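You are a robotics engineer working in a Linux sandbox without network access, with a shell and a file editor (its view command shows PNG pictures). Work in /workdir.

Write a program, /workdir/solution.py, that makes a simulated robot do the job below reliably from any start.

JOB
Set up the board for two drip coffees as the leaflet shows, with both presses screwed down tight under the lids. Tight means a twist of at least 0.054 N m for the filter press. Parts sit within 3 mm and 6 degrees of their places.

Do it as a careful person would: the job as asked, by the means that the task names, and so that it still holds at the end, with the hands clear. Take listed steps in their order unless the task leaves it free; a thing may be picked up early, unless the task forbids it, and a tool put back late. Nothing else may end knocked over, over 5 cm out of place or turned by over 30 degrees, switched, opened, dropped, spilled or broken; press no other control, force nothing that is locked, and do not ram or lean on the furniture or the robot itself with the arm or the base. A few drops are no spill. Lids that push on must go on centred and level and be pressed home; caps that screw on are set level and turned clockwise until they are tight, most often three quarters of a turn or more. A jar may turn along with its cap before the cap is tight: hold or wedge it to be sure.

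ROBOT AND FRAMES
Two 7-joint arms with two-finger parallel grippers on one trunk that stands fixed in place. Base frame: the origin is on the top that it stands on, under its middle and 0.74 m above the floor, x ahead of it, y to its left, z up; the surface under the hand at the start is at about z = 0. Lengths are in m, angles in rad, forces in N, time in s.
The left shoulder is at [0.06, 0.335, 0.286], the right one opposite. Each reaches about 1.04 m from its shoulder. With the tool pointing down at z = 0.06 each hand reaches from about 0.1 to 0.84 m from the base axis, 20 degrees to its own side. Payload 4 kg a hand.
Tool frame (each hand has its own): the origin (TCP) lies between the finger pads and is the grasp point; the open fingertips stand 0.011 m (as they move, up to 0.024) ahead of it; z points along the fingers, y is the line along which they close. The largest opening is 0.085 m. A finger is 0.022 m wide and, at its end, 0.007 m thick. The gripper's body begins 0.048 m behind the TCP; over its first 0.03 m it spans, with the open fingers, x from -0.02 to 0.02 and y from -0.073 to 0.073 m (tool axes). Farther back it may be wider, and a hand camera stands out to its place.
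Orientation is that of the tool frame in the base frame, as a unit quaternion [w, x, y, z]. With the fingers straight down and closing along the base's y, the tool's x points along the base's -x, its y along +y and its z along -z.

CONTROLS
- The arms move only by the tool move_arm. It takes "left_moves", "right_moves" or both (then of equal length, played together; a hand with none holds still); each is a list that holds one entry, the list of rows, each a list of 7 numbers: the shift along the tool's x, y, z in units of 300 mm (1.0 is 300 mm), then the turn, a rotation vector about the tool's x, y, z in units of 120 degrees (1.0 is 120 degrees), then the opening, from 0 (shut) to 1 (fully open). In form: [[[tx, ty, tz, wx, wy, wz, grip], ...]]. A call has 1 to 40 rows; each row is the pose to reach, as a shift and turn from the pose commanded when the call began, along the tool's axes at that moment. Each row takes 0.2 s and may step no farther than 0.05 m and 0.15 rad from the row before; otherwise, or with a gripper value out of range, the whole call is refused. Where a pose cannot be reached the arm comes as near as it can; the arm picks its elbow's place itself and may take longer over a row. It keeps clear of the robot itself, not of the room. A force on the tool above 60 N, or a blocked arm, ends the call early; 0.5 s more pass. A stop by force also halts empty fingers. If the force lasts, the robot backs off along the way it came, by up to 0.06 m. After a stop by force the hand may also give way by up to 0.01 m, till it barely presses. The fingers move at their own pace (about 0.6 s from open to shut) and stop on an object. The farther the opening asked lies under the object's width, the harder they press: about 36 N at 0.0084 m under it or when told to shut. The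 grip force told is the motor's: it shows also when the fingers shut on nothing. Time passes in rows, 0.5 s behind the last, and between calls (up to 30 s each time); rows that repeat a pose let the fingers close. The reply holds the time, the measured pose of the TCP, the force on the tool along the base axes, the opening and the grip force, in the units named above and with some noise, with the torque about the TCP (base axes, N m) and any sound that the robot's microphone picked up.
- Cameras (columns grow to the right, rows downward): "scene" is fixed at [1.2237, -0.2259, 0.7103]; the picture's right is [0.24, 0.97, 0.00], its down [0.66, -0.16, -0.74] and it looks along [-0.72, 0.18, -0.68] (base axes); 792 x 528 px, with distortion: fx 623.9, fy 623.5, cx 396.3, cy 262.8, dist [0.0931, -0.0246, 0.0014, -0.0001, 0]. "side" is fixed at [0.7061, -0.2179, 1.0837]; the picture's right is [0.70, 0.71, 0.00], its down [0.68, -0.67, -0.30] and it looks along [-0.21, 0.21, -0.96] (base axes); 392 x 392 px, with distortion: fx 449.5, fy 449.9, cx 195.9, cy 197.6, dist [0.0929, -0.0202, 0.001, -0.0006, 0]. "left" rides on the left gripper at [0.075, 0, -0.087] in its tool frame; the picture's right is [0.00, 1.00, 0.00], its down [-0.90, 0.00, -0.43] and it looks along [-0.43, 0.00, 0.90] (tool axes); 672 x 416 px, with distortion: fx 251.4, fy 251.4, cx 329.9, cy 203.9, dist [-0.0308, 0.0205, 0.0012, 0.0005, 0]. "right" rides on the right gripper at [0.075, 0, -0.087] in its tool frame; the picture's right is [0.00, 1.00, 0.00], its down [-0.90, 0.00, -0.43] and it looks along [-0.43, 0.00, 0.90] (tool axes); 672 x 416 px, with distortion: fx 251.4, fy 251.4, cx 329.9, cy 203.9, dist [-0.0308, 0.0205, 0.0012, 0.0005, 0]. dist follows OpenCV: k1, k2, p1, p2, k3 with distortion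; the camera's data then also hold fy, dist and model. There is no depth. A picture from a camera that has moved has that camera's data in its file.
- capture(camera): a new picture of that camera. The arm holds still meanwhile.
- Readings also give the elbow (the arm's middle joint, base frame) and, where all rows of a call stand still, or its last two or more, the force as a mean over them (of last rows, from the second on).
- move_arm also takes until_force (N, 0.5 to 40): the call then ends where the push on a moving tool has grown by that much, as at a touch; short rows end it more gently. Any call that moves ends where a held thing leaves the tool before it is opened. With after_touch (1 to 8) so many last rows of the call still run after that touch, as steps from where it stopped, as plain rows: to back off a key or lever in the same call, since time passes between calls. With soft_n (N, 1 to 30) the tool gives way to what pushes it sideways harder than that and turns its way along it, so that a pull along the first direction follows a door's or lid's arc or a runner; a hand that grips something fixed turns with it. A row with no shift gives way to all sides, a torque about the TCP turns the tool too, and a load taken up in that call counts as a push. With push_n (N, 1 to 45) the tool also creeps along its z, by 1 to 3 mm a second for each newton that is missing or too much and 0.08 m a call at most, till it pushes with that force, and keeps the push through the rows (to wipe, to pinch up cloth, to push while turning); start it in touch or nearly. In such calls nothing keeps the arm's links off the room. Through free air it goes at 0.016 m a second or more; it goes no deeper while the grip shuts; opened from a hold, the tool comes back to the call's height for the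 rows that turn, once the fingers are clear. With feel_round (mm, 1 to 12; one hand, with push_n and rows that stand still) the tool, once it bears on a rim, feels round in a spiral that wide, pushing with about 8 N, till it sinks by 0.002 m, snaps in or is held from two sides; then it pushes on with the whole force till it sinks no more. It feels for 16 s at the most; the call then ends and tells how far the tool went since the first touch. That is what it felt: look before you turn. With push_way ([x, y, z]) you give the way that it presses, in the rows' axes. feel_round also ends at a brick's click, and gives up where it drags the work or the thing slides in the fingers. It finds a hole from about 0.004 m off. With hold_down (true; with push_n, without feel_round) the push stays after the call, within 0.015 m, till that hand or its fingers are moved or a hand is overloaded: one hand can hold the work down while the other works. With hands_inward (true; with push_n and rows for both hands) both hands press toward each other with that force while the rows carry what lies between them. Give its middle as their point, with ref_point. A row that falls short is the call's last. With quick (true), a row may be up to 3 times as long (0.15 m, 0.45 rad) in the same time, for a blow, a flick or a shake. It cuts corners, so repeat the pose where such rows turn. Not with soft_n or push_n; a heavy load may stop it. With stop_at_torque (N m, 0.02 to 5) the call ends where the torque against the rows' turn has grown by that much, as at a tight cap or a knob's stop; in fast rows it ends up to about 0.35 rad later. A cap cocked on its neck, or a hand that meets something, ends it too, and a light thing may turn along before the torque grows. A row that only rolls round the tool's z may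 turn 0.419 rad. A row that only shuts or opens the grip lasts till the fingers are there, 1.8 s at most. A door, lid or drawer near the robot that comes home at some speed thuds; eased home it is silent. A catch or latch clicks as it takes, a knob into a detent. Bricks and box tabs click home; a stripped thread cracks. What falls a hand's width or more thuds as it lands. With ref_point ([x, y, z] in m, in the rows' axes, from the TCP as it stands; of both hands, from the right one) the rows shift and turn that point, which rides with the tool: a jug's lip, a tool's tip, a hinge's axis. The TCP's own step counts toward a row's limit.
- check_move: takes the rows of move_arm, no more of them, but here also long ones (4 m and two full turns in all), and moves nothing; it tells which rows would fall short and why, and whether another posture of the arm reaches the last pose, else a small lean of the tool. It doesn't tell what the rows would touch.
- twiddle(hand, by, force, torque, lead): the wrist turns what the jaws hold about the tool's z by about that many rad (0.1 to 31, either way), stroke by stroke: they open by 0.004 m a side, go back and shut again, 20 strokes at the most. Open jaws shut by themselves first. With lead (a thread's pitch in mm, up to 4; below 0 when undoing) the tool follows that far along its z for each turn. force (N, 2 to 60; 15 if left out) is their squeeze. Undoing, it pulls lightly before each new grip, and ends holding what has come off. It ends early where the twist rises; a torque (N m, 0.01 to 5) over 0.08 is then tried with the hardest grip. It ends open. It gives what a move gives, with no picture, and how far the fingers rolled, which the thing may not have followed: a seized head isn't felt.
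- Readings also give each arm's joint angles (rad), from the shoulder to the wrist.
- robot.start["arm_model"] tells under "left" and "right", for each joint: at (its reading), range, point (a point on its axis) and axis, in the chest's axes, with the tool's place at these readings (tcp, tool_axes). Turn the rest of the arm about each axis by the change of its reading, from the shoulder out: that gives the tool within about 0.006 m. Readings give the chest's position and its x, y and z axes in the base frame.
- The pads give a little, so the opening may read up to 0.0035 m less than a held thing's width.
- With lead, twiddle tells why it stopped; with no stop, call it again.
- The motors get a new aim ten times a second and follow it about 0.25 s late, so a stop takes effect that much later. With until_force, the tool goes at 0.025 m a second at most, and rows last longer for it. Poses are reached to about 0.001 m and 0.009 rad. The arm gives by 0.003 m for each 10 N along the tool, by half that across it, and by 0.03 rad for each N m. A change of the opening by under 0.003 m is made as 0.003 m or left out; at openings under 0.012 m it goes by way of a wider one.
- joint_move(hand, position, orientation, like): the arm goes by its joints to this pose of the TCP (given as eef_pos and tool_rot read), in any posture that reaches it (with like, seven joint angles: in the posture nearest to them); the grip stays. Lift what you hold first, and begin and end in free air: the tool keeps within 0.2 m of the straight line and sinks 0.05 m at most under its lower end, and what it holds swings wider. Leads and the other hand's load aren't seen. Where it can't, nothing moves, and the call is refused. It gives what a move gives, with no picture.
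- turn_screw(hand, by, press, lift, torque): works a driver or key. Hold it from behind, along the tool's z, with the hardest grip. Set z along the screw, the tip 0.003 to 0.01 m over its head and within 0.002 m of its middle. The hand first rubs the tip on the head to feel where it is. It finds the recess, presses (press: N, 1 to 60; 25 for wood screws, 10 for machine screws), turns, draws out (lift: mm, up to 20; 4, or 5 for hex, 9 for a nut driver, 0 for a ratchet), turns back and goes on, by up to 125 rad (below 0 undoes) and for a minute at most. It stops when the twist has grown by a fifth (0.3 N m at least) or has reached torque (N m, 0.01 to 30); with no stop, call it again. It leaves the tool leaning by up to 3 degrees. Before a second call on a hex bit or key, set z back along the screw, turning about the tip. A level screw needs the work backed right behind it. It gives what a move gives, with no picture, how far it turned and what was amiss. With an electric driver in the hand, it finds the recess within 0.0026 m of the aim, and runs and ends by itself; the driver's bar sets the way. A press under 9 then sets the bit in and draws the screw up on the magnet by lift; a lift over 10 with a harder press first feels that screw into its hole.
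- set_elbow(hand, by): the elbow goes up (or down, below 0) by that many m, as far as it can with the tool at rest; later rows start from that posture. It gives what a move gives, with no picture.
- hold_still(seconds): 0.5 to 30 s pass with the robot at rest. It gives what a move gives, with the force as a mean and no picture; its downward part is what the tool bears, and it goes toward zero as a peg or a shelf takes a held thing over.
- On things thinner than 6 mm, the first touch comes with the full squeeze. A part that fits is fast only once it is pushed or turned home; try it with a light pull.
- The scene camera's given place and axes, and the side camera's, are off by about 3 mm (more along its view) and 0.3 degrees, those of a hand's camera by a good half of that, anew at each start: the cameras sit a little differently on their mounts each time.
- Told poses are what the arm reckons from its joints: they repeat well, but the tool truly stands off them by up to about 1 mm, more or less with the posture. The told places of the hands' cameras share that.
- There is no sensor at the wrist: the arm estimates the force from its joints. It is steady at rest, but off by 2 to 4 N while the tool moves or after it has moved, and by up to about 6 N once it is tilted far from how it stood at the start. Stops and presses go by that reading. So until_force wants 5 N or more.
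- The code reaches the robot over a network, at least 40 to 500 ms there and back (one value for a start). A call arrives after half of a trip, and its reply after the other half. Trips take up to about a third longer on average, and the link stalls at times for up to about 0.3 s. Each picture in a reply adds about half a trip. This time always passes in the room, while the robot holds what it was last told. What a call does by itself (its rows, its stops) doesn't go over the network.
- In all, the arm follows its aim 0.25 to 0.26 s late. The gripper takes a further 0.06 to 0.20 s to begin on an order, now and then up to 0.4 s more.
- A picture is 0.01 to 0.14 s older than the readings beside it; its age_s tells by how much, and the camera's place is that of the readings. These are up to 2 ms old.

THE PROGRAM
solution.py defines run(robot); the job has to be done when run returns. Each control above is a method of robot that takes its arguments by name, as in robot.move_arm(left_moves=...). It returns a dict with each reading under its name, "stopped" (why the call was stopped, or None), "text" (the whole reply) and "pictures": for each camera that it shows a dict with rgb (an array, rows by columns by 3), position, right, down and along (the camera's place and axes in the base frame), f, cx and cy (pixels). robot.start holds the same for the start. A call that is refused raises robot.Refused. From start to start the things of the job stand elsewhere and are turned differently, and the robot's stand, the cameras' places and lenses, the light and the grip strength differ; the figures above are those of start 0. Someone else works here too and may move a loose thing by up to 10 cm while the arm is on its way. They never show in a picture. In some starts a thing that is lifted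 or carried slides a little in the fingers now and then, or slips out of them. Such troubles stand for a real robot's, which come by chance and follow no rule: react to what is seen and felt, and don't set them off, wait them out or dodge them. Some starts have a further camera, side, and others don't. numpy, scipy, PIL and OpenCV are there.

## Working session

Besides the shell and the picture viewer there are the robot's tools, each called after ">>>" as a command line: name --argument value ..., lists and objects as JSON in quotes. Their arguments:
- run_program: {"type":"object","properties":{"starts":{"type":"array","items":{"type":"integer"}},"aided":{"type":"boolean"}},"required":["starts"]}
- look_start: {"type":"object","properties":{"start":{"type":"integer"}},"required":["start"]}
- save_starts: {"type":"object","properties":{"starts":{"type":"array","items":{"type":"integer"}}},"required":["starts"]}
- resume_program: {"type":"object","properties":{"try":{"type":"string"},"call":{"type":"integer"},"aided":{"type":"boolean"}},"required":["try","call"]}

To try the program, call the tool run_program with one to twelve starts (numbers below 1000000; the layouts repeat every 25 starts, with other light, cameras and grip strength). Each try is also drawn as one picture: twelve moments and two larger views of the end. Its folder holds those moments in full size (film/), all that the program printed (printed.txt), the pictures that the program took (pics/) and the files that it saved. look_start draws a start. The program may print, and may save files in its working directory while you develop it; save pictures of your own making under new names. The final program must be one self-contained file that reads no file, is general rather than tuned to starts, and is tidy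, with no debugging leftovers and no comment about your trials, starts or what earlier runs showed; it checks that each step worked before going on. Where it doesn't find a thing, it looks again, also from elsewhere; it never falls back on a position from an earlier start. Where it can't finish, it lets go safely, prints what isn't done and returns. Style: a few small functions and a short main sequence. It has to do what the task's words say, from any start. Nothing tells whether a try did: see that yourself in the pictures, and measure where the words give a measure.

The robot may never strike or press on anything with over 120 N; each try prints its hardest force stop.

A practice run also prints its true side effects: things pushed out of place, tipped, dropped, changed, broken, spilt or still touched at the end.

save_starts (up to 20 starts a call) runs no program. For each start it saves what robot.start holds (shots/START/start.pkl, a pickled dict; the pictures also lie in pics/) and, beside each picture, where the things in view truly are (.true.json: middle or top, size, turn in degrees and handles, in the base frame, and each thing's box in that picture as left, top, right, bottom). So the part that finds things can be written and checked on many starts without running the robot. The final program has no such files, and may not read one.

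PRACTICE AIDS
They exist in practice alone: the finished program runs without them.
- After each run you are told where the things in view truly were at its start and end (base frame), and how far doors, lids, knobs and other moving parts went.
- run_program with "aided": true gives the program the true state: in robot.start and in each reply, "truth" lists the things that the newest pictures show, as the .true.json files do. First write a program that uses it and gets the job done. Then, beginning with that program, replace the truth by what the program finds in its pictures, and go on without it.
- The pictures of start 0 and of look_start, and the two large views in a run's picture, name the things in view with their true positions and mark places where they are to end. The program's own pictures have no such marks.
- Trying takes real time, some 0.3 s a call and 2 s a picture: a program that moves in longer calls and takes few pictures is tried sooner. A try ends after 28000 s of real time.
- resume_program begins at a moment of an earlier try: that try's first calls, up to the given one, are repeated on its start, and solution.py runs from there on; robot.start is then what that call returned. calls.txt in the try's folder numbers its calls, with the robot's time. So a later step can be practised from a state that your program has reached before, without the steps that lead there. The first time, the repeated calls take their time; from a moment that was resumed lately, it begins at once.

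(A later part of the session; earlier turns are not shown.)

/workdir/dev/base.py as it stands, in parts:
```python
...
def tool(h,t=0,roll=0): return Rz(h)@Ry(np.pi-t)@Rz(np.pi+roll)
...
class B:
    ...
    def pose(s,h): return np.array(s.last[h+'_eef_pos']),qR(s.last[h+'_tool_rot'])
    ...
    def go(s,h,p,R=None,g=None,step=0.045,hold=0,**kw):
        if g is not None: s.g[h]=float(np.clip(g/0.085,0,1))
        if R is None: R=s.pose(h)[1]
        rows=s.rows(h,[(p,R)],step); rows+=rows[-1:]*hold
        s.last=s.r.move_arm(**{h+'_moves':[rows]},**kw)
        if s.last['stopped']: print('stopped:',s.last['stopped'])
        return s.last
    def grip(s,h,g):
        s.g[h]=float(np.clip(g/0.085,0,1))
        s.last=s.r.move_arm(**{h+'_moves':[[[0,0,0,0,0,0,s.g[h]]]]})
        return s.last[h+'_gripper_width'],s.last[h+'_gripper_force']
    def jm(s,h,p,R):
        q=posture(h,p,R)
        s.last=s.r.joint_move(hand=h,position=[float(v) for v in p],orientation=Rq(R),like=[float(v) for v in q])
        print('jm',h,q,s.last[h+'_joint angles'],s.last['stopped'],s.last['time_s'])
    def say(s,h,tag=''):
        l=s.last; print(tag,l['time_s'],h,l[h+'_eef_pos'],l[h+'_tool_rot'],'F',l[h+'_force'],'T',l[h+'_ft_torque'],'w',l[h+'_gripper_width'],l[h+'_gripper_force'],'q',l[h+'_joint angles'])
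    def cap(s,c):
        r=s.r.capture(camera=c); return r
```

>>> run_program --starts '[0]' --aided true

```text
start 0: the program ran to its end; ended at 105 s after 63 calls; force stops 0; side effects: none; picture: runs/006_start0/film.png
truly, at the start (base frame, m): coffee serving board middle [0.473, -0.076, 0.01], turned 7.0 degrees; coffee glass middle [0.315, 0.114, 0.036], turned -118.0 degrees; drip plate middle [0.209, -0.133, 0.009], turned 119.0 degrees; filter chamber middle [0.436, 0.058, 0.028], turned 36.0 degrees; filter lid middle [0.075, 0.132, 0.017], turned -52.0 degrees; coffee glass middle [0.779, 0.133, 0.036], turned 116.0 degrees; drip plate middle [0.703, 0.037, 0.009], turned 3.0 degrees; filter chamber middle [0.582, -0.196, 0.028], turned 168.0 degrees; filter lid middle [0.764, -0.133, 0.017], turned -178.0 degrees; condensed milk tin middle [0.618, 0.098, 0.023], turned -72.0 degrees; filter press middle [0.172, 0.119, 0.023], turned 132.0 degrees; filter press middle [0.841, -0.037, 0.023], turned 134.0 degrees; drip coffee leaflet middle [0.463, 0.305, 0.133], turned 6.0 degrees
truly, at the end (base frame, m): coffee serving board middle [0.473, -0.076, 0.01], turned 7.0 degrees; coffee glass middle [0.315, 0.114, 0.036], turned -118.0 degrees; drip plate middle [0.189, -0.116, 0.009], turned 117.0 degrees; filter chamber middle [0.436, 0.058, 0.028], turned 36.0 degrees; filter lid middle [0.075, 0.132, 0.017], turned -52.0 degrees; coffee glass middle [0.779, 0.133, 0.036], turned 116.0 degrees; drip plate middle [0.703, 0.037, 0.009], turned 3.0 degrees; filter chamber middle [0.582, -0.196, 0.028], turned 168.0 degrees; filter lid middle [0.763, -0.134, 0.017], turned -178.0 degrees; condensed milk tin middle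 [0.618, 0.098, 0.023], turned -72.0 degrees; filter press middle [0.172, 0.119, 0.023], turned 132.0 degrees; filter press middle [0.841, -0.037, 0.023], turned 134.0 degrees; drip coffee leaflet middle [0.463, 0.305, 0.133], turned 6.0 degrees
, 0.994, -0.105, -0.001] F [-0.4, -1.0, 0.7] T [0.0, -0.02, 0.04] w 0.0508 35.7 q [0.241, 0.81, -0.012, 1.485, 0.01, 0.848, -0.468]
 63.4 right [0.5808, -0.196, 0.1496] [-0.001, 0.994, -0.105, -0.002] F [-0.1, 0.9, -0.3] T [-0.16, 0.21, -0.03] w 0.0508 35.7 q [0.241, 0.681, -0.012, 1.403, 0.007, 1.061, -0.464]
 67.3 right [0.581, -0.0409, 0.3612] [0.0, 1.0, 0.0, 0.002] F [-1.2, 0.5, 0.2] T [-0.02, 0.02, -0.01] w 0.0508 35.8 q [0.49, 0.766, -0.051, 0.545, 0.038, 1.829, -0.518]
 83.5 right [0.7553, -0.1376, 0.1228] [-0.002, 0.991, 0.133, 0.002] F [-0.3, -0.4, 1.5] T [0.06, 0.2, -0.01] w 0.04 0.0 q [0.267, 1.347, 0.0, 0.052, -0.003, 1.738, 0.0]
 84.9 right [0.7629, -0.1336, 0.0707] [0.003, 0.991, 0.137, 0.002] F [-0.2, -0.2, -0.4] T [-0.01, 0.12, 0.06] w 0.04 0.0 q [0.274, 1.424, 0.033, 0.038, -0.028, 1.676, 0.005]
 86.2 right [0.7643, -0.1324, 0.0475] [-0.004, 0.991, 0.137, -0.001] F [0.4, 0.1, 0.4] T [-0.16, 0.22, 0.09] w 0.04 0.0 q [0.269, 1.456, 0.026, 0.042, -0.035, 1.644, 0.007]
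lid (0.0148, 36.0)
 87.4 right [0.7642, -0.1323, 0.0472] [-0.004, 0.991, 0.137, -0.001] F [0.7, -0.2, 0.4] T [-0.08, 0.28, 0.11] w 0.0148 36.0 q [0.269, 1.456, 0.026, 0.042, -0.035, 1.644, 0.007]
 89.1 right [0.7634, -0.133, 0.0705] [-0.003, 0.991, 0.137, 0.002] F [-0.2, -0.5, -1.6] T [0.02, 0.06, -0.07] w 0.0148 35.7 q [0.271, 1.426, 0.093, 0.037, -0.096, 1.676, 0.007]
 93.3 right [0.5798, -0.0397, 0.3601] [0.001, 1.0, 0.001, 0.001] F [-0.5, -0.2, 0.9] T [0.05, -0.01, -0.13] w 0.0148 35.6 q [0.541, 0.761, 0.115, 0.553, -0.079, 1.827, -0.476]
time_s: 105.3
left_eef_pos: [0.5467, 0.0138, 0.3398]
left_tool_rot: [-0.298, 0.301, -0.64, 0.641]
left_force: [-1.1, -2.1, -2.4]
left_ft_torque: [-0.13, -0.01, 0.58]
left_gripper_width: 0.0852
left_gripper_force: 0.2
left_joint angles: [0.449, 0.532, 0.016, 2.41, 0.265, -1.381, 1.508]
left_elbow: [0.2549, 0.2419, 0.648]
right_eef_pos: [0.7615, -0.1332, 0.1046]
right_tool_rot: [0.002, 0.99, 0.137, 0.008]
right_force: [-1.0, 0.4, -0.4]
right_ft_torque: [0.01, -0.17, -0.16]
right_gripper_width: 0.0404
right_gripper_force: 0.0
right_joint angles: [0.276, 1.379, 0.065, 0.038, -0.058, 1.71, 0.005]
right_elbow: [0.4588, -0.223, 0.3661]
right hand out of reach, approached as far as the arm can: row 2 (row 2: joint 4 at its end (1 is at the shoulder); short by 0.012 m and 0.0 rad)
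right joints allow a turn about the tool's z of: [2.967, -2.967]
chest position: [0.0001, -0.0001, 0.2858]
chest axes: [[1.0, 0.0, 0.0], [0.0, 1.0, 0.0], [0.0, 0.0, 1.0]]
```

```bash
cd /workdir; head -22 runs/006_start0/printed.txt | cut -c1-220; python3 -c "
import cv2, numpy as np,glob
f=sorted(glob.glob('runs/006_start0/pics/*_left.png'))[1:]
print(f)
ims=[cv2.resize(np.rot90(cv2.imread(i)[60:330,180:480],1).copy(),None,fx=2,fy=2,interpolation=cv2.INTER_CUBIC) for i in f]
cv2.imwrite('v/a.png',np.vstack([np.hstack(ims[k:k+3]) for k in (0,3,6)]))
f=sorted(glob.glob('runs/006_start0/pics/*_right.png'))[1:7]
ims=[cv2.imread(i) for i in f]
cv2.imwrite('v/b.png',np.vstack([np.hstack(ims[k:k+2]) for k in (0,2,4)]))
"
```

```text
jm right [ 0.2187  0.1627  0.      1.7043  0.      1.2746 -0.0187] [0.175, 0.166, -0.045, 1.702, 0.005, 1.276, -0.019] None 7.9
jm left [ 0.2606 -0.0038  0.      1.6935  0.      1.4518 -0.2606] [0.091, 0.003, -0.171, 1.686, 0.005, 1.454, -0.262] None 17.1
jm left [ 0.4362  0.5343  0.      2.4092  0.2688 -1.3797  1.5185] [0.449, 0.532, 0.016, 2.41, 0.265, -1.381, 1.51] None 26.1
 30.4 right [0.2092, -0.1337, 0.1192] [0.002, 0.894, 0.448, 0.002] F [0.4, -0.7, 0.6] T [0.01, 0.07, 0.08] w 0.0752 0.0 q [0.641, 0.22, -0.326, 2.391, 0.147, 0.545, -0.155]
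 31.5 right [0.2094, -0.132, 0.0694] [0.001, 0.896, 0.443, 0.002] F [1.1, 1.0, 0.9] T [-0.11, 0.33, -0.04] w 0.0752 0.2 q [0.747, 0.382, -0.222, 2.457, 0.276, 0.321, -0.298]
 32.6 right [0.209, -0.1334, 0.0338] [-0.002, 0.896, 0.444, -0.003] F [0.5, 0.3, 0.5] T [-0.13, 0.18, 0.1] w 0.0752 0.1 q [0.824, 0.51, -0.113, 2.492, 0.337, 0.154, -0.337]
plate (0.0044, 32.5)
 34.2 right [0.2087, -0.1341, 0.0342] [-0.003, 0.895, 0.446, 0.0] F [-0.2, -0.1, 0.2] T [-0.06, 0.05, 0.08] w 0.0044 32.5 q [0.826, 0.504, -0.112, 2.499, 0.34, 0.147, -0.333]
 35.7 right [0.2096, -0.132, 0.1505] [-0.003, 0.895, 0.446, 0.0] F [0.5, 0.2, -0.6] T [-0.12, 0.22, -0.03] w 0.0044 32.2 q [0.539, 0.138, -0.41, 2.332, 0.079, 0.682, -0.082]
 40.5 right [0.5798, -0.0392, 0.3606] [0.001, 1.0, 0.001, 0.001] F [-0.1, 0.1, -0.4] T [-0.09, 0.01, -0.01] w 0.0044 32.4 q [0.499, 0.766, -0.035, 0.546, 0.026, 1.829, -0.515]
 57.7 right [0.5817, -0.196, 0.1209] [-0.001, 0.995, -0.103, 0.003] F [-0.1, 0.2, 0.6] T [-0.06, 0.04, -0.03] w 0.0704 0.1 q [0.241, 0.714, -0.016, 1.443, 0.014, 0.981, -0.466]
 58.7 right [0.582, -0.1961, 0.0693] [0.0, 0.994, -0.105, -0.002] F [0.3, 0.2, 0.5] T [-0.27, 0.2, 0.04] w 0.0704 0.1 q [0.239, 0.792, -0.014, 1.478, 0.01, 0.873, -0.466]
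 59.6 right [0.5814, -0.1958, 0.0587] [0.0, 0.994, -0.105, -0.001] F [-0.8, 0.0, 0.5] T [-0.1, -0.01, 0.03] w 0.0704 0.0 q [0.241, 0.808, -0.012, 1.489, 0.01, 0.846, -0.468]
chamber (0.0508, 35.7)
 62.1 right [0.5825, -0.1954, 0.058] [-0.001, 0.994, -0.105, -0.001] F [-0.4, -1.0, 0.7] T [0.0, -0.02, 0.04] w 0.0508 35.7 q [0.241, 0.81, -0.012, 1.485, 0.01, 0.848, -0.468]
 63.4 right [0.5808, -0.196, 0.1496] [-0.001, 0.994, -0.105, -0.002] F [-0.1, 0.9, -0.3] T [-0.16, 0.21, -0.03] w 0.0508 35.7 q [0.241, 0.681, -0.012, 1.403, 0.007, 1.061, -0.464]
 67.3 right [0.581, -0.0409, 0.3612] [0.0, 1.0, 0.0, 0.002] F [-1.2, 0.5, 0.2] T [-0.02, 0.02, -0.01] w 0.0508 35.8 q [0.49, 0.766, -0.051, 0.545, 0.038, 1.829, -0.518]
 83.5 right [0.7553, -0.1376, 0.1228] [-0.002, 0.991, 0.133, 0.002] F [-0.3, -0.4, 1.5] T [0.06, 0.2, -0.01] w 0.04 0.0 q [0.267, 1.347, 0.0, 0.052, -0.003, 1.738, 0.0]
 84.9 right [0.7629, -0.1336, 0.0707] [0.003, 0.991, 0.137, 0.002] F [-0.2, -0.2, -0.4] T [-0.01, 0.12, 0.06] w 0.04 0.0 q [0.274, 1.424, 0.033, 0.038, -0.028, 1.676, 0.005]
 86.2 right [0.7643, -0.1324, 0.0475] [-0.004, 0.991, 0.137, -0.001] F [0.4, 0.1, 0.4] T [-0.16, 0.22, 0.09] w 0.04 0.0 q [0.269, 1.456, 0.026, 0.042, -0.035, 1.644, 0.007]
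lid (0.0148, 36.0)
 87.4 right [0.7642, -0.1323, 0.0472] [-0.004, 0.991, 0.137, -0.001] F [0.7, -0.2, 0.4] T [-0.08, 0.28, 0.11] w 0.0148 36.0 q [0.269, 1.456, 0.026, 0.042, -0.035, 1.644, 0.007]
['runs/006_start0/pics/019_left.png', 'runs/006_start0/pics/021_left.png', 'runs/006_start0/pics/024_left.png', 'runs/006_start0/pics/044_left.png', 'runs/006_start0/pics/046_left.png', 'runs/006_start0/pics/048_left.png', 'runs/006_start0/pics/068_left.png', 'runs/006_start0/pics/071_left.png', 'runs/006_start0/pics/073_left.png']
```

View /workdir/v/a.png

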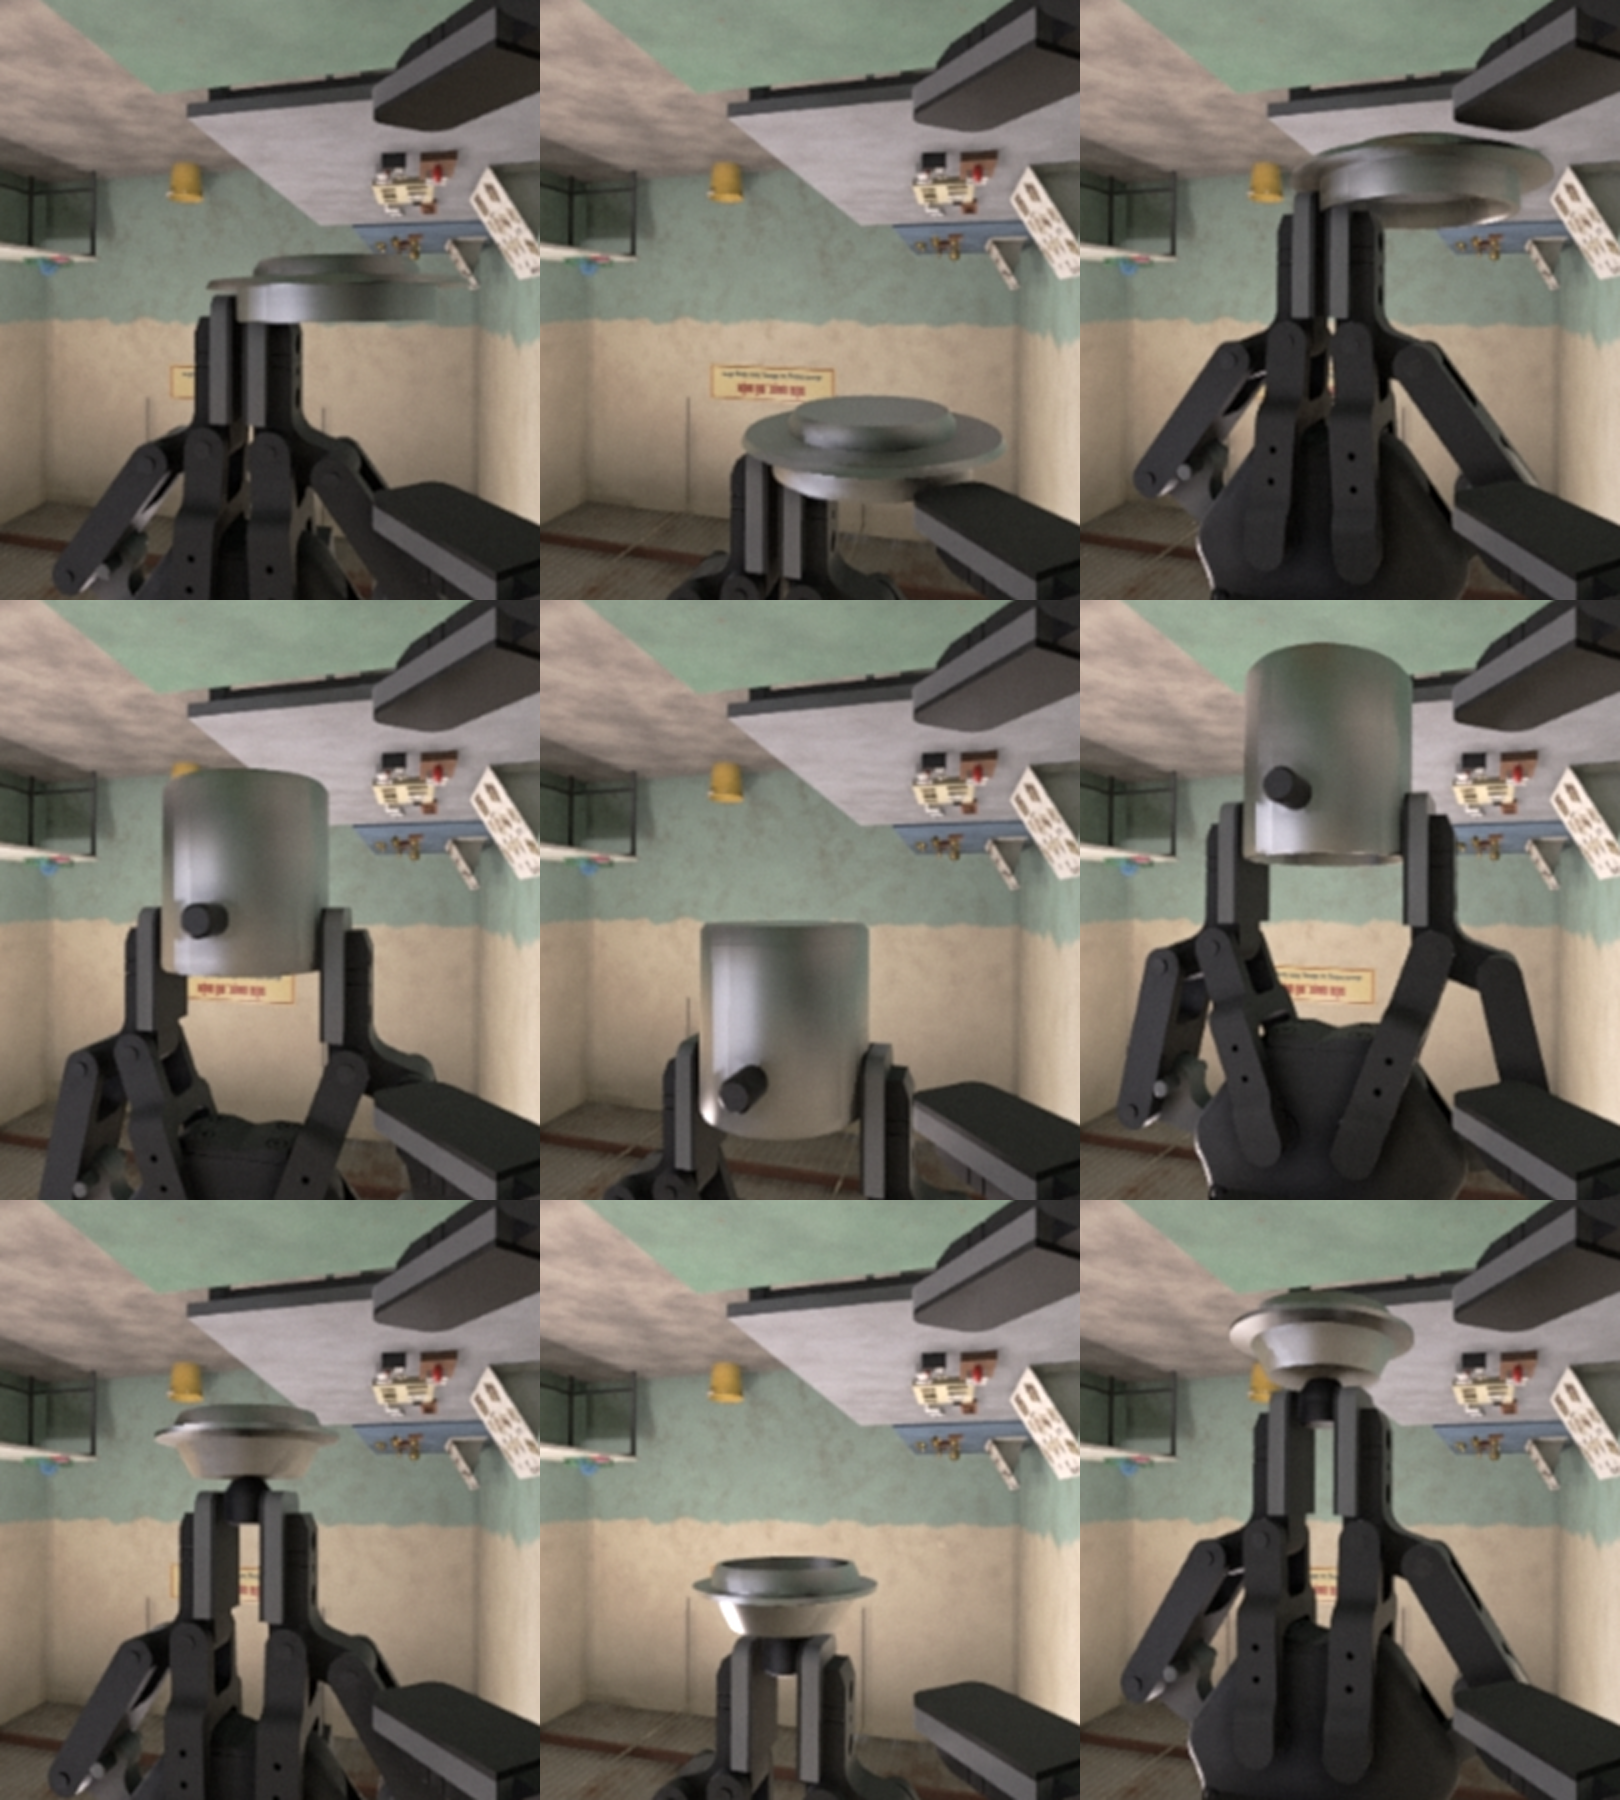

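View /workdir/v/b.png

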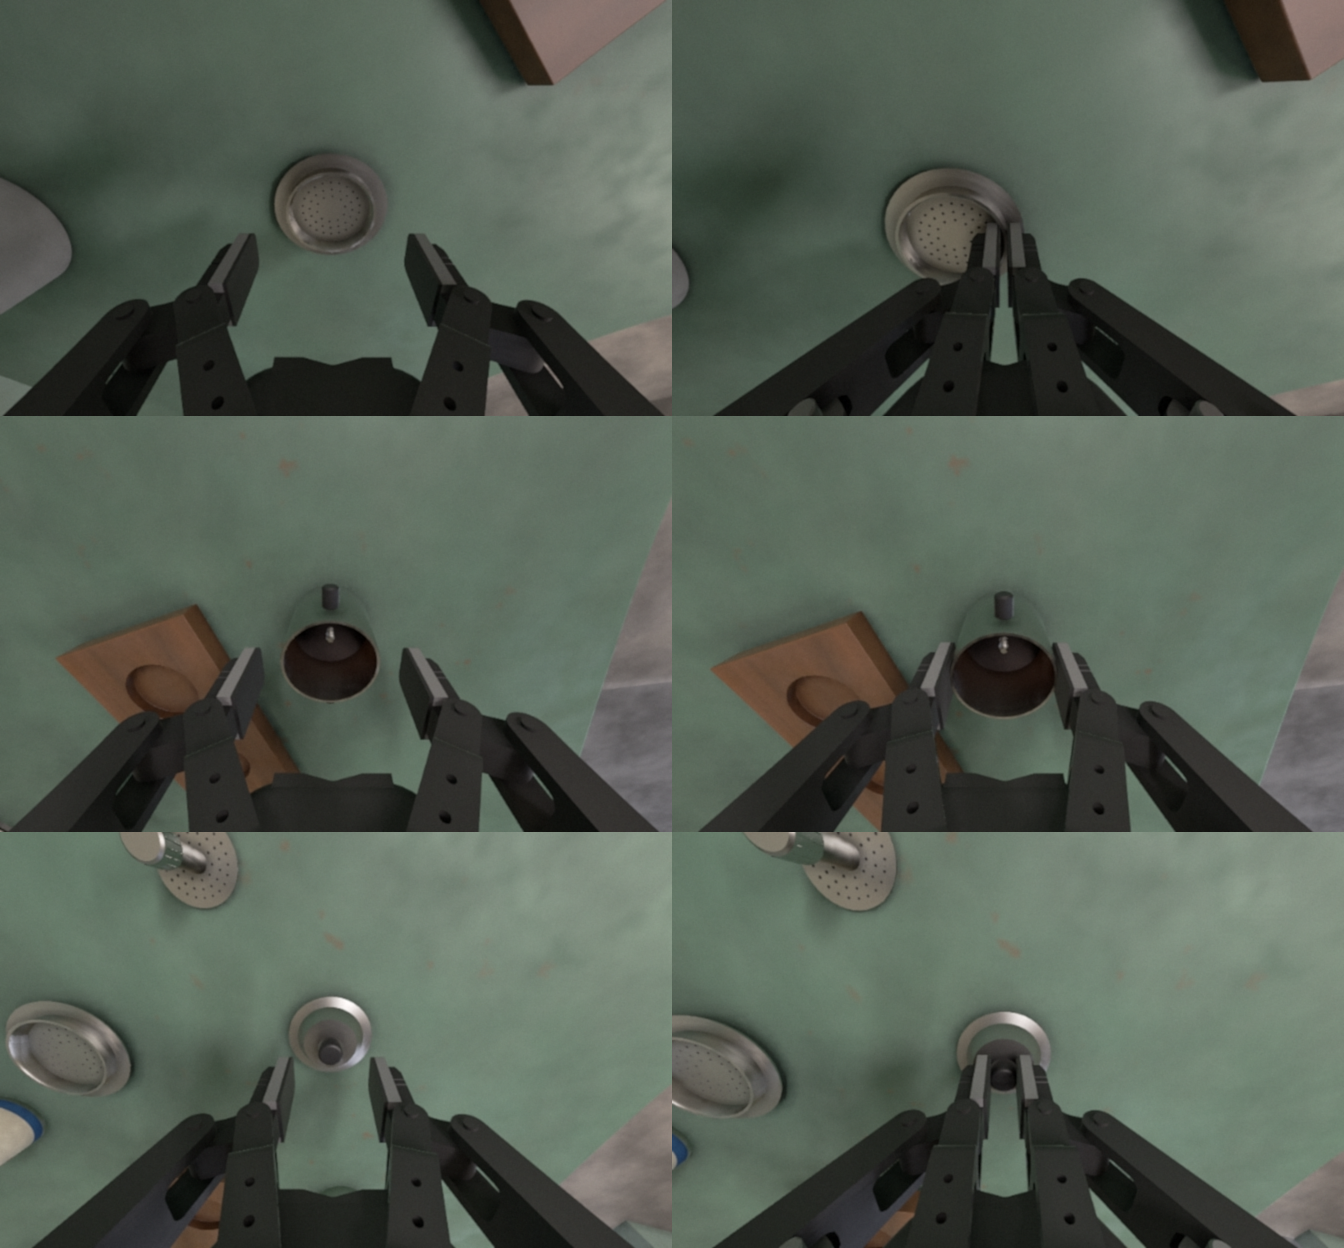

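```bash
cd /workdir; cat dev/base.py > solution.py; cat >> solution.py <<'E'
def run(robot):
    b=B(robot)
    b.jm('right',[0.42,-0.25,0.3],tool(0.2))
    b.jm('left',[0.36,0.25,0.36],tool(0))
    RL=tool(-0.7,np.radians(90),np.pi/2)
    S=np.array([0.58,-0.04,0.34])
    b.jm('left',S-RL@np.array([0.02,0,0.06]),RL)
    log=[]
    for name,t,z,g,hd in (('press',[0.172,0.119],0.052,0.04,0.6),('plate',[0.209,-0.133],0.027,0.078,0.9),('glass',[0.315,0.114],0.07,0.08,1.0),('tin',[0.618,0.098],0.05,0.07,0.6)):
        t=np.array(t)
        b.go('right',[0.45,-0.2,0.15],tool(hd))
        b.go('right',[*t,0.12],tool(hd),g=g); b.say('right')
        b.go('right',[*t,z+0.03],tool(hd)); b.say('right'); b.cap('right')
        b.go('right',[*t,z],tool(hd),step=0.02); b.say('right')
        print(name,b.grip('right',0)); b.cap('right'); b.say('right'); p0=b.pose('right')
        b.go('right',[*t,0.15]); b.go('right',[0.45,-0.2,0.17])
        b.go('right',[0.58,-0.2,0.36],tool(0.0))
        for dz in (0.02,0.07,0.045):
            b.go('right',S+[0,0,dz],tool(0.0)); c=b.cap('left'); log.append((name,t,p0,b.pose('right'),c['pictures']['left']))
        b.go('right',[0.58,-0.2,0.34],tool(hd));b.go('right',[0.45,-0.2,0.17]);b.go('right',[*t,0.15]);b.go('right',[*t,z],step=0.02); b.grip('right',g); b.go('right',[*t,0.15])
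    pickle.dump(log,open('log.pkl','wb'))
    print(c['text'])
E
```

```text
(no output)
```

>>> run_program --starts '[0]' --aided true

```text
start 0: the program ran to its end; ended at 140 s after 91 calls; force stops 0; side effects: none; picture: runs/007_start0/film.png
truly, at the start (base frame, m): coffee serving board middle [0.473, -0.076, 0.01], turned 7.0 degrees; coffee glass middle [0.315, 0.114, 0.036], turned -118.0 degrees; drip plate middle [0.209, -0.133, 0.009], turned 119.0 degrees; filter chamber middle [0.436, 0.058, 0.028], turned 36.0 degrees; filter lid middle [0.075, 0.132, 0.017], turned -52.0 degrees; coffee glass middle [0.779, 0.133, 0.036], turned 116.0 degrees; drip plate middle [0.703, 0.037, 0.009], turned 3.0 degrees; filter chamber middle [0.582, -0.196, 0.028], turned 168.0 degrees; filter lid middle [0.764, -0.133, 0.017], turned -178.0 degrees; condensed milk tin middle [0.618, 0.098, 0.023], turned -72.0 degrees; filter press middle [0.172, 0.119, 0.023], turned 132.0 degrees; filter press middle [0.841, -0.037, 0.023], turned 134.0 degrees; drip coffee leaflet middle [0.463, 0.305, 0.133], turned 6.0 degrees
truly, at the end (base frame, m): coffee serving board middle [0.473, -0.076, 0.01], turned 7.0 degrees; coffee glass middle [0.311, 0.113, 0.036], turned -118.0 degrees; drip plate middle [0.209, -0.134, 0.009], turned 119.0 degrees; filter chamber middle [0.436, 0.058, 0.028], turned 36.0 degrees; filter lid middle [0.075, 0.132, 0.017], turned -52.0 degrees; coffee glass middle [0.779, 0.133, 0.036], turned 116.0 degrees; drip plate middle [0.703, 0.037, 0.009], turned 3.0 degrees; filter chamber middle [0.582, -0.196, 0.028], turned 168.0 degrees; filter lid middle [0.764, -0.133, 0.017], turned -178.0 degrees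; condensed milk tin middle [0.618, 0.098, 0.023], turned -72.0 degrees; filter press middle [0.172, 0.119, 0.023], turned 133.0 degrees; filter press middle [0.841, -0.037, 0.023], turned 134.0 degrees; drip coffee leaflet middle [0.463, 0.305, 0.133], turned 6.0 degrees
 right [0.1718, 0.1185, 0.0527] [0.001, 0.956, 0.295, 0.0] F [-0.3, 0.1, -0.2] T [-0.03, -0.03, 0.06] w 0.0404 0.1 q [1.229, 0.702, -0.145, 1.78, 0.15, 0.674, -0.859]
press (0.0156, 35.3)
 35.1 right [0.1717, 0.1185, 0.0525] [0.001, 0.956, 0.295, 0.0] F [-0.1, -0.4, -0.5] T [0.02, 0.02, 0.06] w 0.0156 35.3 q [1.229, 0.702, -0.145, 1.78, 0.152, 0.672, -0.86]
 59.4 right [0.2083, -0.1326, 0.12] [0.0, 0.9, 0.436, 0.003] F [0.1, 0.4, -0.3] T [0.04, 0.13, -0.14] w 0.0784 0.2 q [0.628, 0.218, -0.346, 2.389, 0.15, 0.546, -0.19]
 60.5 right [0.2095, -0.1333, 0.057] [-0.001, 0.901, 0.434, -0.002] F [0.2, 0.1, -0.2] T [0.02, 0.14, -0.09] w 0.0784 0.1 q [0.752, 0.428, -0.206, 2.468, 0.312, 0.269, -0.342]
 61.7 right [0.209, -0.1328, 0.0264] [0.002, 0.901, 0.434, 0.001] F [0.6, -1.4, -0.7] T [0.33, 0.31, 0.01] w 0.0784 0.0 q [0.866, 0.536, -0.075, 2.499, 0.365, 0.117, -0.394]
plate (0.058, 35.1)
 63.4 right [0.2092, -0.1325, 0.0275] [0.001, 0.901, 0.434, 0.0] F [0.1, -0.2, 0.2] T [0.07, 0.23, -0.1] w 0.058 35.1 q [0.86, 0.532, -0.08, 2.499, 0.365, 0.12, -0.391]
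 87.0 right [0.3149, 0.1101, 0.1196] [0.003, 0.877, 0.481, 0.0] F [-0.3, 0.7, 0.3] T [-0.22, 0.06, 0.14] w 0.0808 0.0 q [0.883, 0.682, -0.269, 1.548, 0.215, 0.944, -0.218]
 88.5 right [0.3143, 0.1126, 0.1134] [0.001, 0.877, 0.481, 0.002] F [0.0, 0.4, -0.3] T [-0.16, 0.06, 0.18] w 0.0808 0.2 q [0.887, 0.693, -0.267, 1.552, 0.216, 0.925, -0.222]
 89.8 right [0.3148, 0.114, 0.069] [0.001, 0.877, 0.481, 0.002] F [-0.1, -1.1, 0.7] T [0.19, 0.2, 0.11] w 0.0808 0.2 q [0.899, 0.763, -0.248, 1.585, 0.237, 0.824, -0.239]
glass (0.0572, 35.6)
 91.5 right [0.3145, 0.1142, 0.0695] [-0.001, 0.877, 0.481, -0.001] F [-0.5, -0.4, 1.5] T [0.02, 0.11, 0.11] w 0.0572 35.6 q [0.892, 0.763, -0.253, 1.583, 0.232, 0.826, -0.232]
 115.0 right [0.5371, -0.0457, 0.1324] [-0.001, 0.956, 0.294, -0.004] F [0.9, 0.0, 0.1] T [-0.05, 0.13, -0.22] w 0.07 0.0 q [0.464, 0.747, -0.127, 1.342, 0.096, 1.066, -0.009]
 115.8 right [0.536, -0.0452, 0.1332] [0.0, 0.956, 0.293, -0.005] F [1.6, 0.2, -0.1] T [-0.01, 0.24, -0.27] w 0.07 0.1 q [0.464, 0.745, -0.127, 1.34, 0.094, 1.072, -0.009]
 119.7 right [0.5449, -0.032, 0.1256] [-0.005, 0.955, 0.296, 0.003] F [-1.6, -3.1, 2.7] T [0.41, -0.21, 0.08] w 0.07 0.1 q [0.009, 1.257, -1.499, 1.285, 1.248, 1.581, -0.686]
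tin (0.0, 27.1)
 121.1 right [0.5446, -0.0319, 0.1258] [-0.005, 0.955, 0.296, 0.002] F [-0.7, -4.1, 1.6] T [0.6, -0.03, 0.12] w 0.0 27.1 q [0.01, 1.257, -1.499, 1.283, 1.246, 1.583, -0.686]
taken
```

```bash
cd /workdir; ls runs/007_start0; cat > dev/vis.py <<'E'
import numpy as np, cv2, json, pickle
def load(png):
    c=json.load(open(png[:-4]+'.json'))
    c={k:(np.array(v,float) if isinstance(v,list) else v) for k,v in c.items()}
    c['rgb']=cv2.imread(png)[:,:,::-1].copy(); return c
def project(c,P):
    d=np.asarray(P,float)-c['position']; z=d@c['along']; x=d@c['right']/z; y=d@c['down']/z
    k1,k2,p1,p2,k3=c['dist']; r=x*x+y*y; f=1+r*(k1+r*(k2+r*k3))
    return np.stack([c['cx']+c['f']*(x*f+2*p1*x*y+p2*(r+2*x*x)),c['cy']+c['fy']*(y*f+p1*(r+2*y*y)+2*p2*x*y)],-1)
def side(c,o,ez,sc=8,W=45,z0=-8,z1=80):
    v=o-c['position']; ex=np.cross(v,ez); ex/=np.linalg.norm(ex)
    X,Z=np.meshgrid(np.arange(-W*sc,W*sc)/sc/1000,np.arange(z1*sc,z0*sc,-1)/sc/1000)
    uv=project(c,o+X[...,None]*ex+Z[...,None]*ez).astype(np.float32)
    im=cv2.remap(c['rgb'],uv[...,0],uv[...,1],cv2.INTER_CUBIC)[:,:,::-1].copy()
    g=im.copy()
    for x in range(-40,41,10): cv2.line(g,((x+W)*sc,0),((x+W)*sc,im.shape[0]),(0,255,255),1); cv2.putText(im,str(x),((x+W)*sc,12),0,0.45,(0,0,255))
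    for z in range(0,z1,10): cv2.line(g,(0,(z1-z)*sc),(im.shape[1],(z1-z)*sc),(0,255,255),1); cv2.putText(im,str(z),(0,(z1-z)*sc),0,0.45,(0,0,255))
    return cv2.addWeighted(im,0.7,g,0.3,0)
E
python3 -c "
import sys; sys.path.insert(0,'dev')
from vis import *
L=pickle.load(open('runs/007_start0/log.pkl','rb'))
ims=[]
for n,t,p0,p1,c in L[:9]:
    M=p1[1]@p0[1].T; o=p1[0]+M@(np.array([*t,0])-p0[0]); print(n,o,c['position'])
    ims.append(side(c,o,M[:,2],sc=7))
cv2.imwrite('v/a.png',np.vstack([np.hstack(ims[k:k+3]) for k in (0,3,6)]))
"
```

```text
calls.txt
film
film.png
log.pkl
pics
printed.txt
solution.py
press [ 0.58065053 -0.03906071  0.30619848] [0.432  0.0128 0.3395]
press [ 0.58057482 -0.04015427  0.35050519] [0.432  0.0125 0.3394]
press [ 0.58047981 -0.03925417  0.33340704] [0.432  0.0125 0.3392]
plate [ 0.58025309 -0.03923762  0.33370024] [0.432  0.0126 0.3394]
plate [ 0.57966365 -0.04110759  0.3734984 ] [0.432  0.0124 0.3394]
plate [ 0.57896277 -0.04024795  0.35889825] [0.432  0.0125 0.3392]
glass [ 0.58179064 -0.04084114  0.29159992] [0.432  0.0126 0.3395]
glass [ 0.57919106 -0.04080214  0.33359918] [0.432  0.0125 0.3394]
glass [ 0.58006025 -0.04139484  0.31550522] [0.432  0.0125 0.3392]
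```

View /workdir/v/a.png

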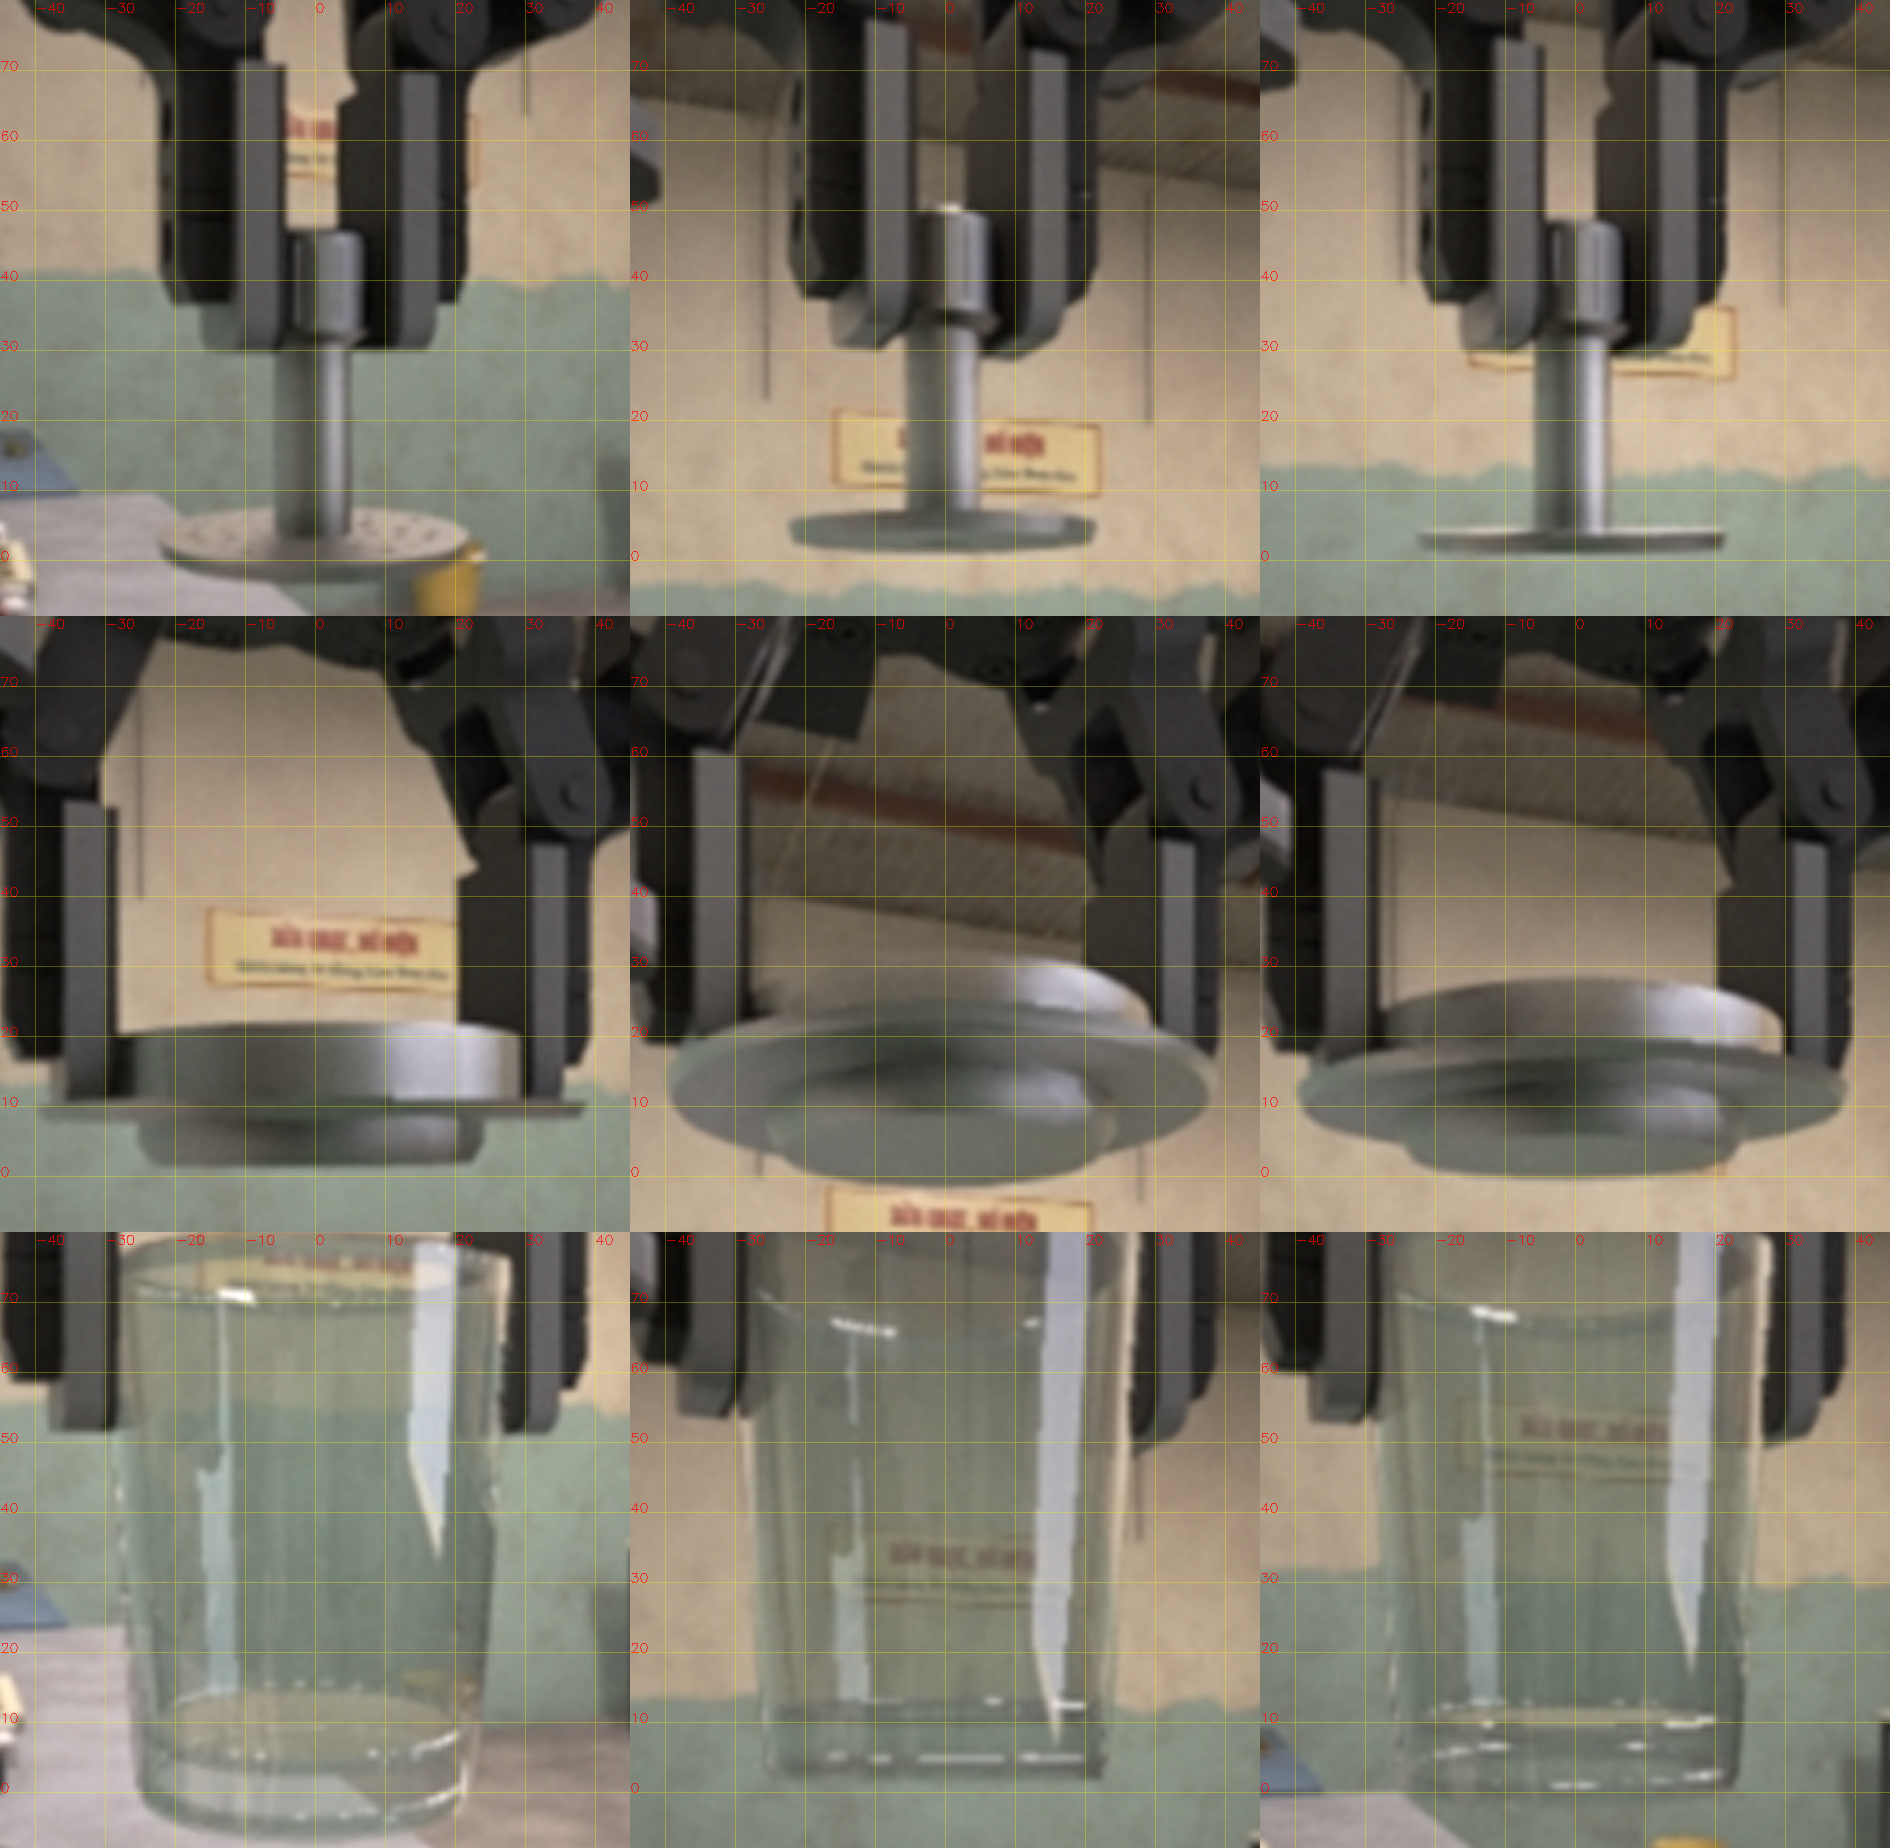

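```bash
cd /workdir; cat >> dev/vis.py <<'E'
def ortho(c,xy,z,yaw=0,sc=5,W=60,H=60,grid=10):
    X,Y=np.meshgrid(np.arange(-W*sc,W*sc)/sc/1000,np.arange(H*sc,-H*sc,-1)/sc/1000)
    cs,sn=np.cos(yaw),np.sin(yaw)
    uv=project(c,np.stack([xy[0]+cs*X-sn*Y,xy[1]+sn*X+cs*Y,np.full_like(X,z)],-1)).astype(np.float32)
    im=cv2.remap(c['rgb'],uv[...,0],uv[...,1],cv2.INTER_CUBIC)[:,:,::-1].copy(); g=im.copy()
    if grid:
      for x in range(-W//grid*grid,W+1,grid): cv2.line(g,((x+W)*sc,0),((x+W)*sc,im.shape[0]),(0,255,255),1); cv2.putText(im,str(x),((x+W)*sc,12),0,0.4,(0,0,255))
      for y in range(-H//grid*grid,H+1,grid): cv2.line(g,(0,(H-y)*sc),(im.shape[1],(H-y)*sc),(0,255,255),1); cv2.putText(im,str(y),(0,(H-y)*sc),0,0.4,(0,0,255))
    return cv2.addWeighted(im,0.8,g,0.2,0)
E
ls runs/006_start0/pics/*right.png; python3 -c "
import sys,glob; sys.path.insert(0,'dev')
from vis import *
c=load('runs/004_start0/pics/034_right.png')
a=ortho(c,(0.473,-0.076),0.02,np.radians(7),sc=6,W=150,H=60)
f=sorted(glob.glob('runs/006_start0/pics/*_right.png'))
c=load(f[3])
r=[side(c,np.array([0.582,-0.196,0]),np.array([0,0,1.]),sc=6,W=50,z0=-10,z1=90),ortho(c,(0.582,-0.196),0.055,sc=6,W=50,H=50),ortho(load('runs/004_start0/pics/030_right.png'),(0.582,-0.196),0.055,sc=6,W=50,H=50)]
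r2=[ortho(load(f[1]),(0.209,-0.133),0.017,sc=6,W=50,H=50),ortho(load(f[5]),(0.764,-0.133),0.007,sc=6,W=50,H=50),ortho(load('runs/004_start0/pics/041_right.png'),(0.618,0.098),0.046,sc=6,W=50,H=50)]
cv2.imwrite('v/a.png',np.vstack([a,np.hstack(r),np.hstack(r2)]))
"
```

```text
runs/006_start0/pics/000_right.png
runs/006_start0/pics/011_right.png
runs/006_start0/pics/014_right.png
runs/006_start0/pics/035_right.png
runs/006_start0/pics/039_right.png
runs/006_start0/pics/060_right.png
runs/006_start0/pics/063_right.png
```

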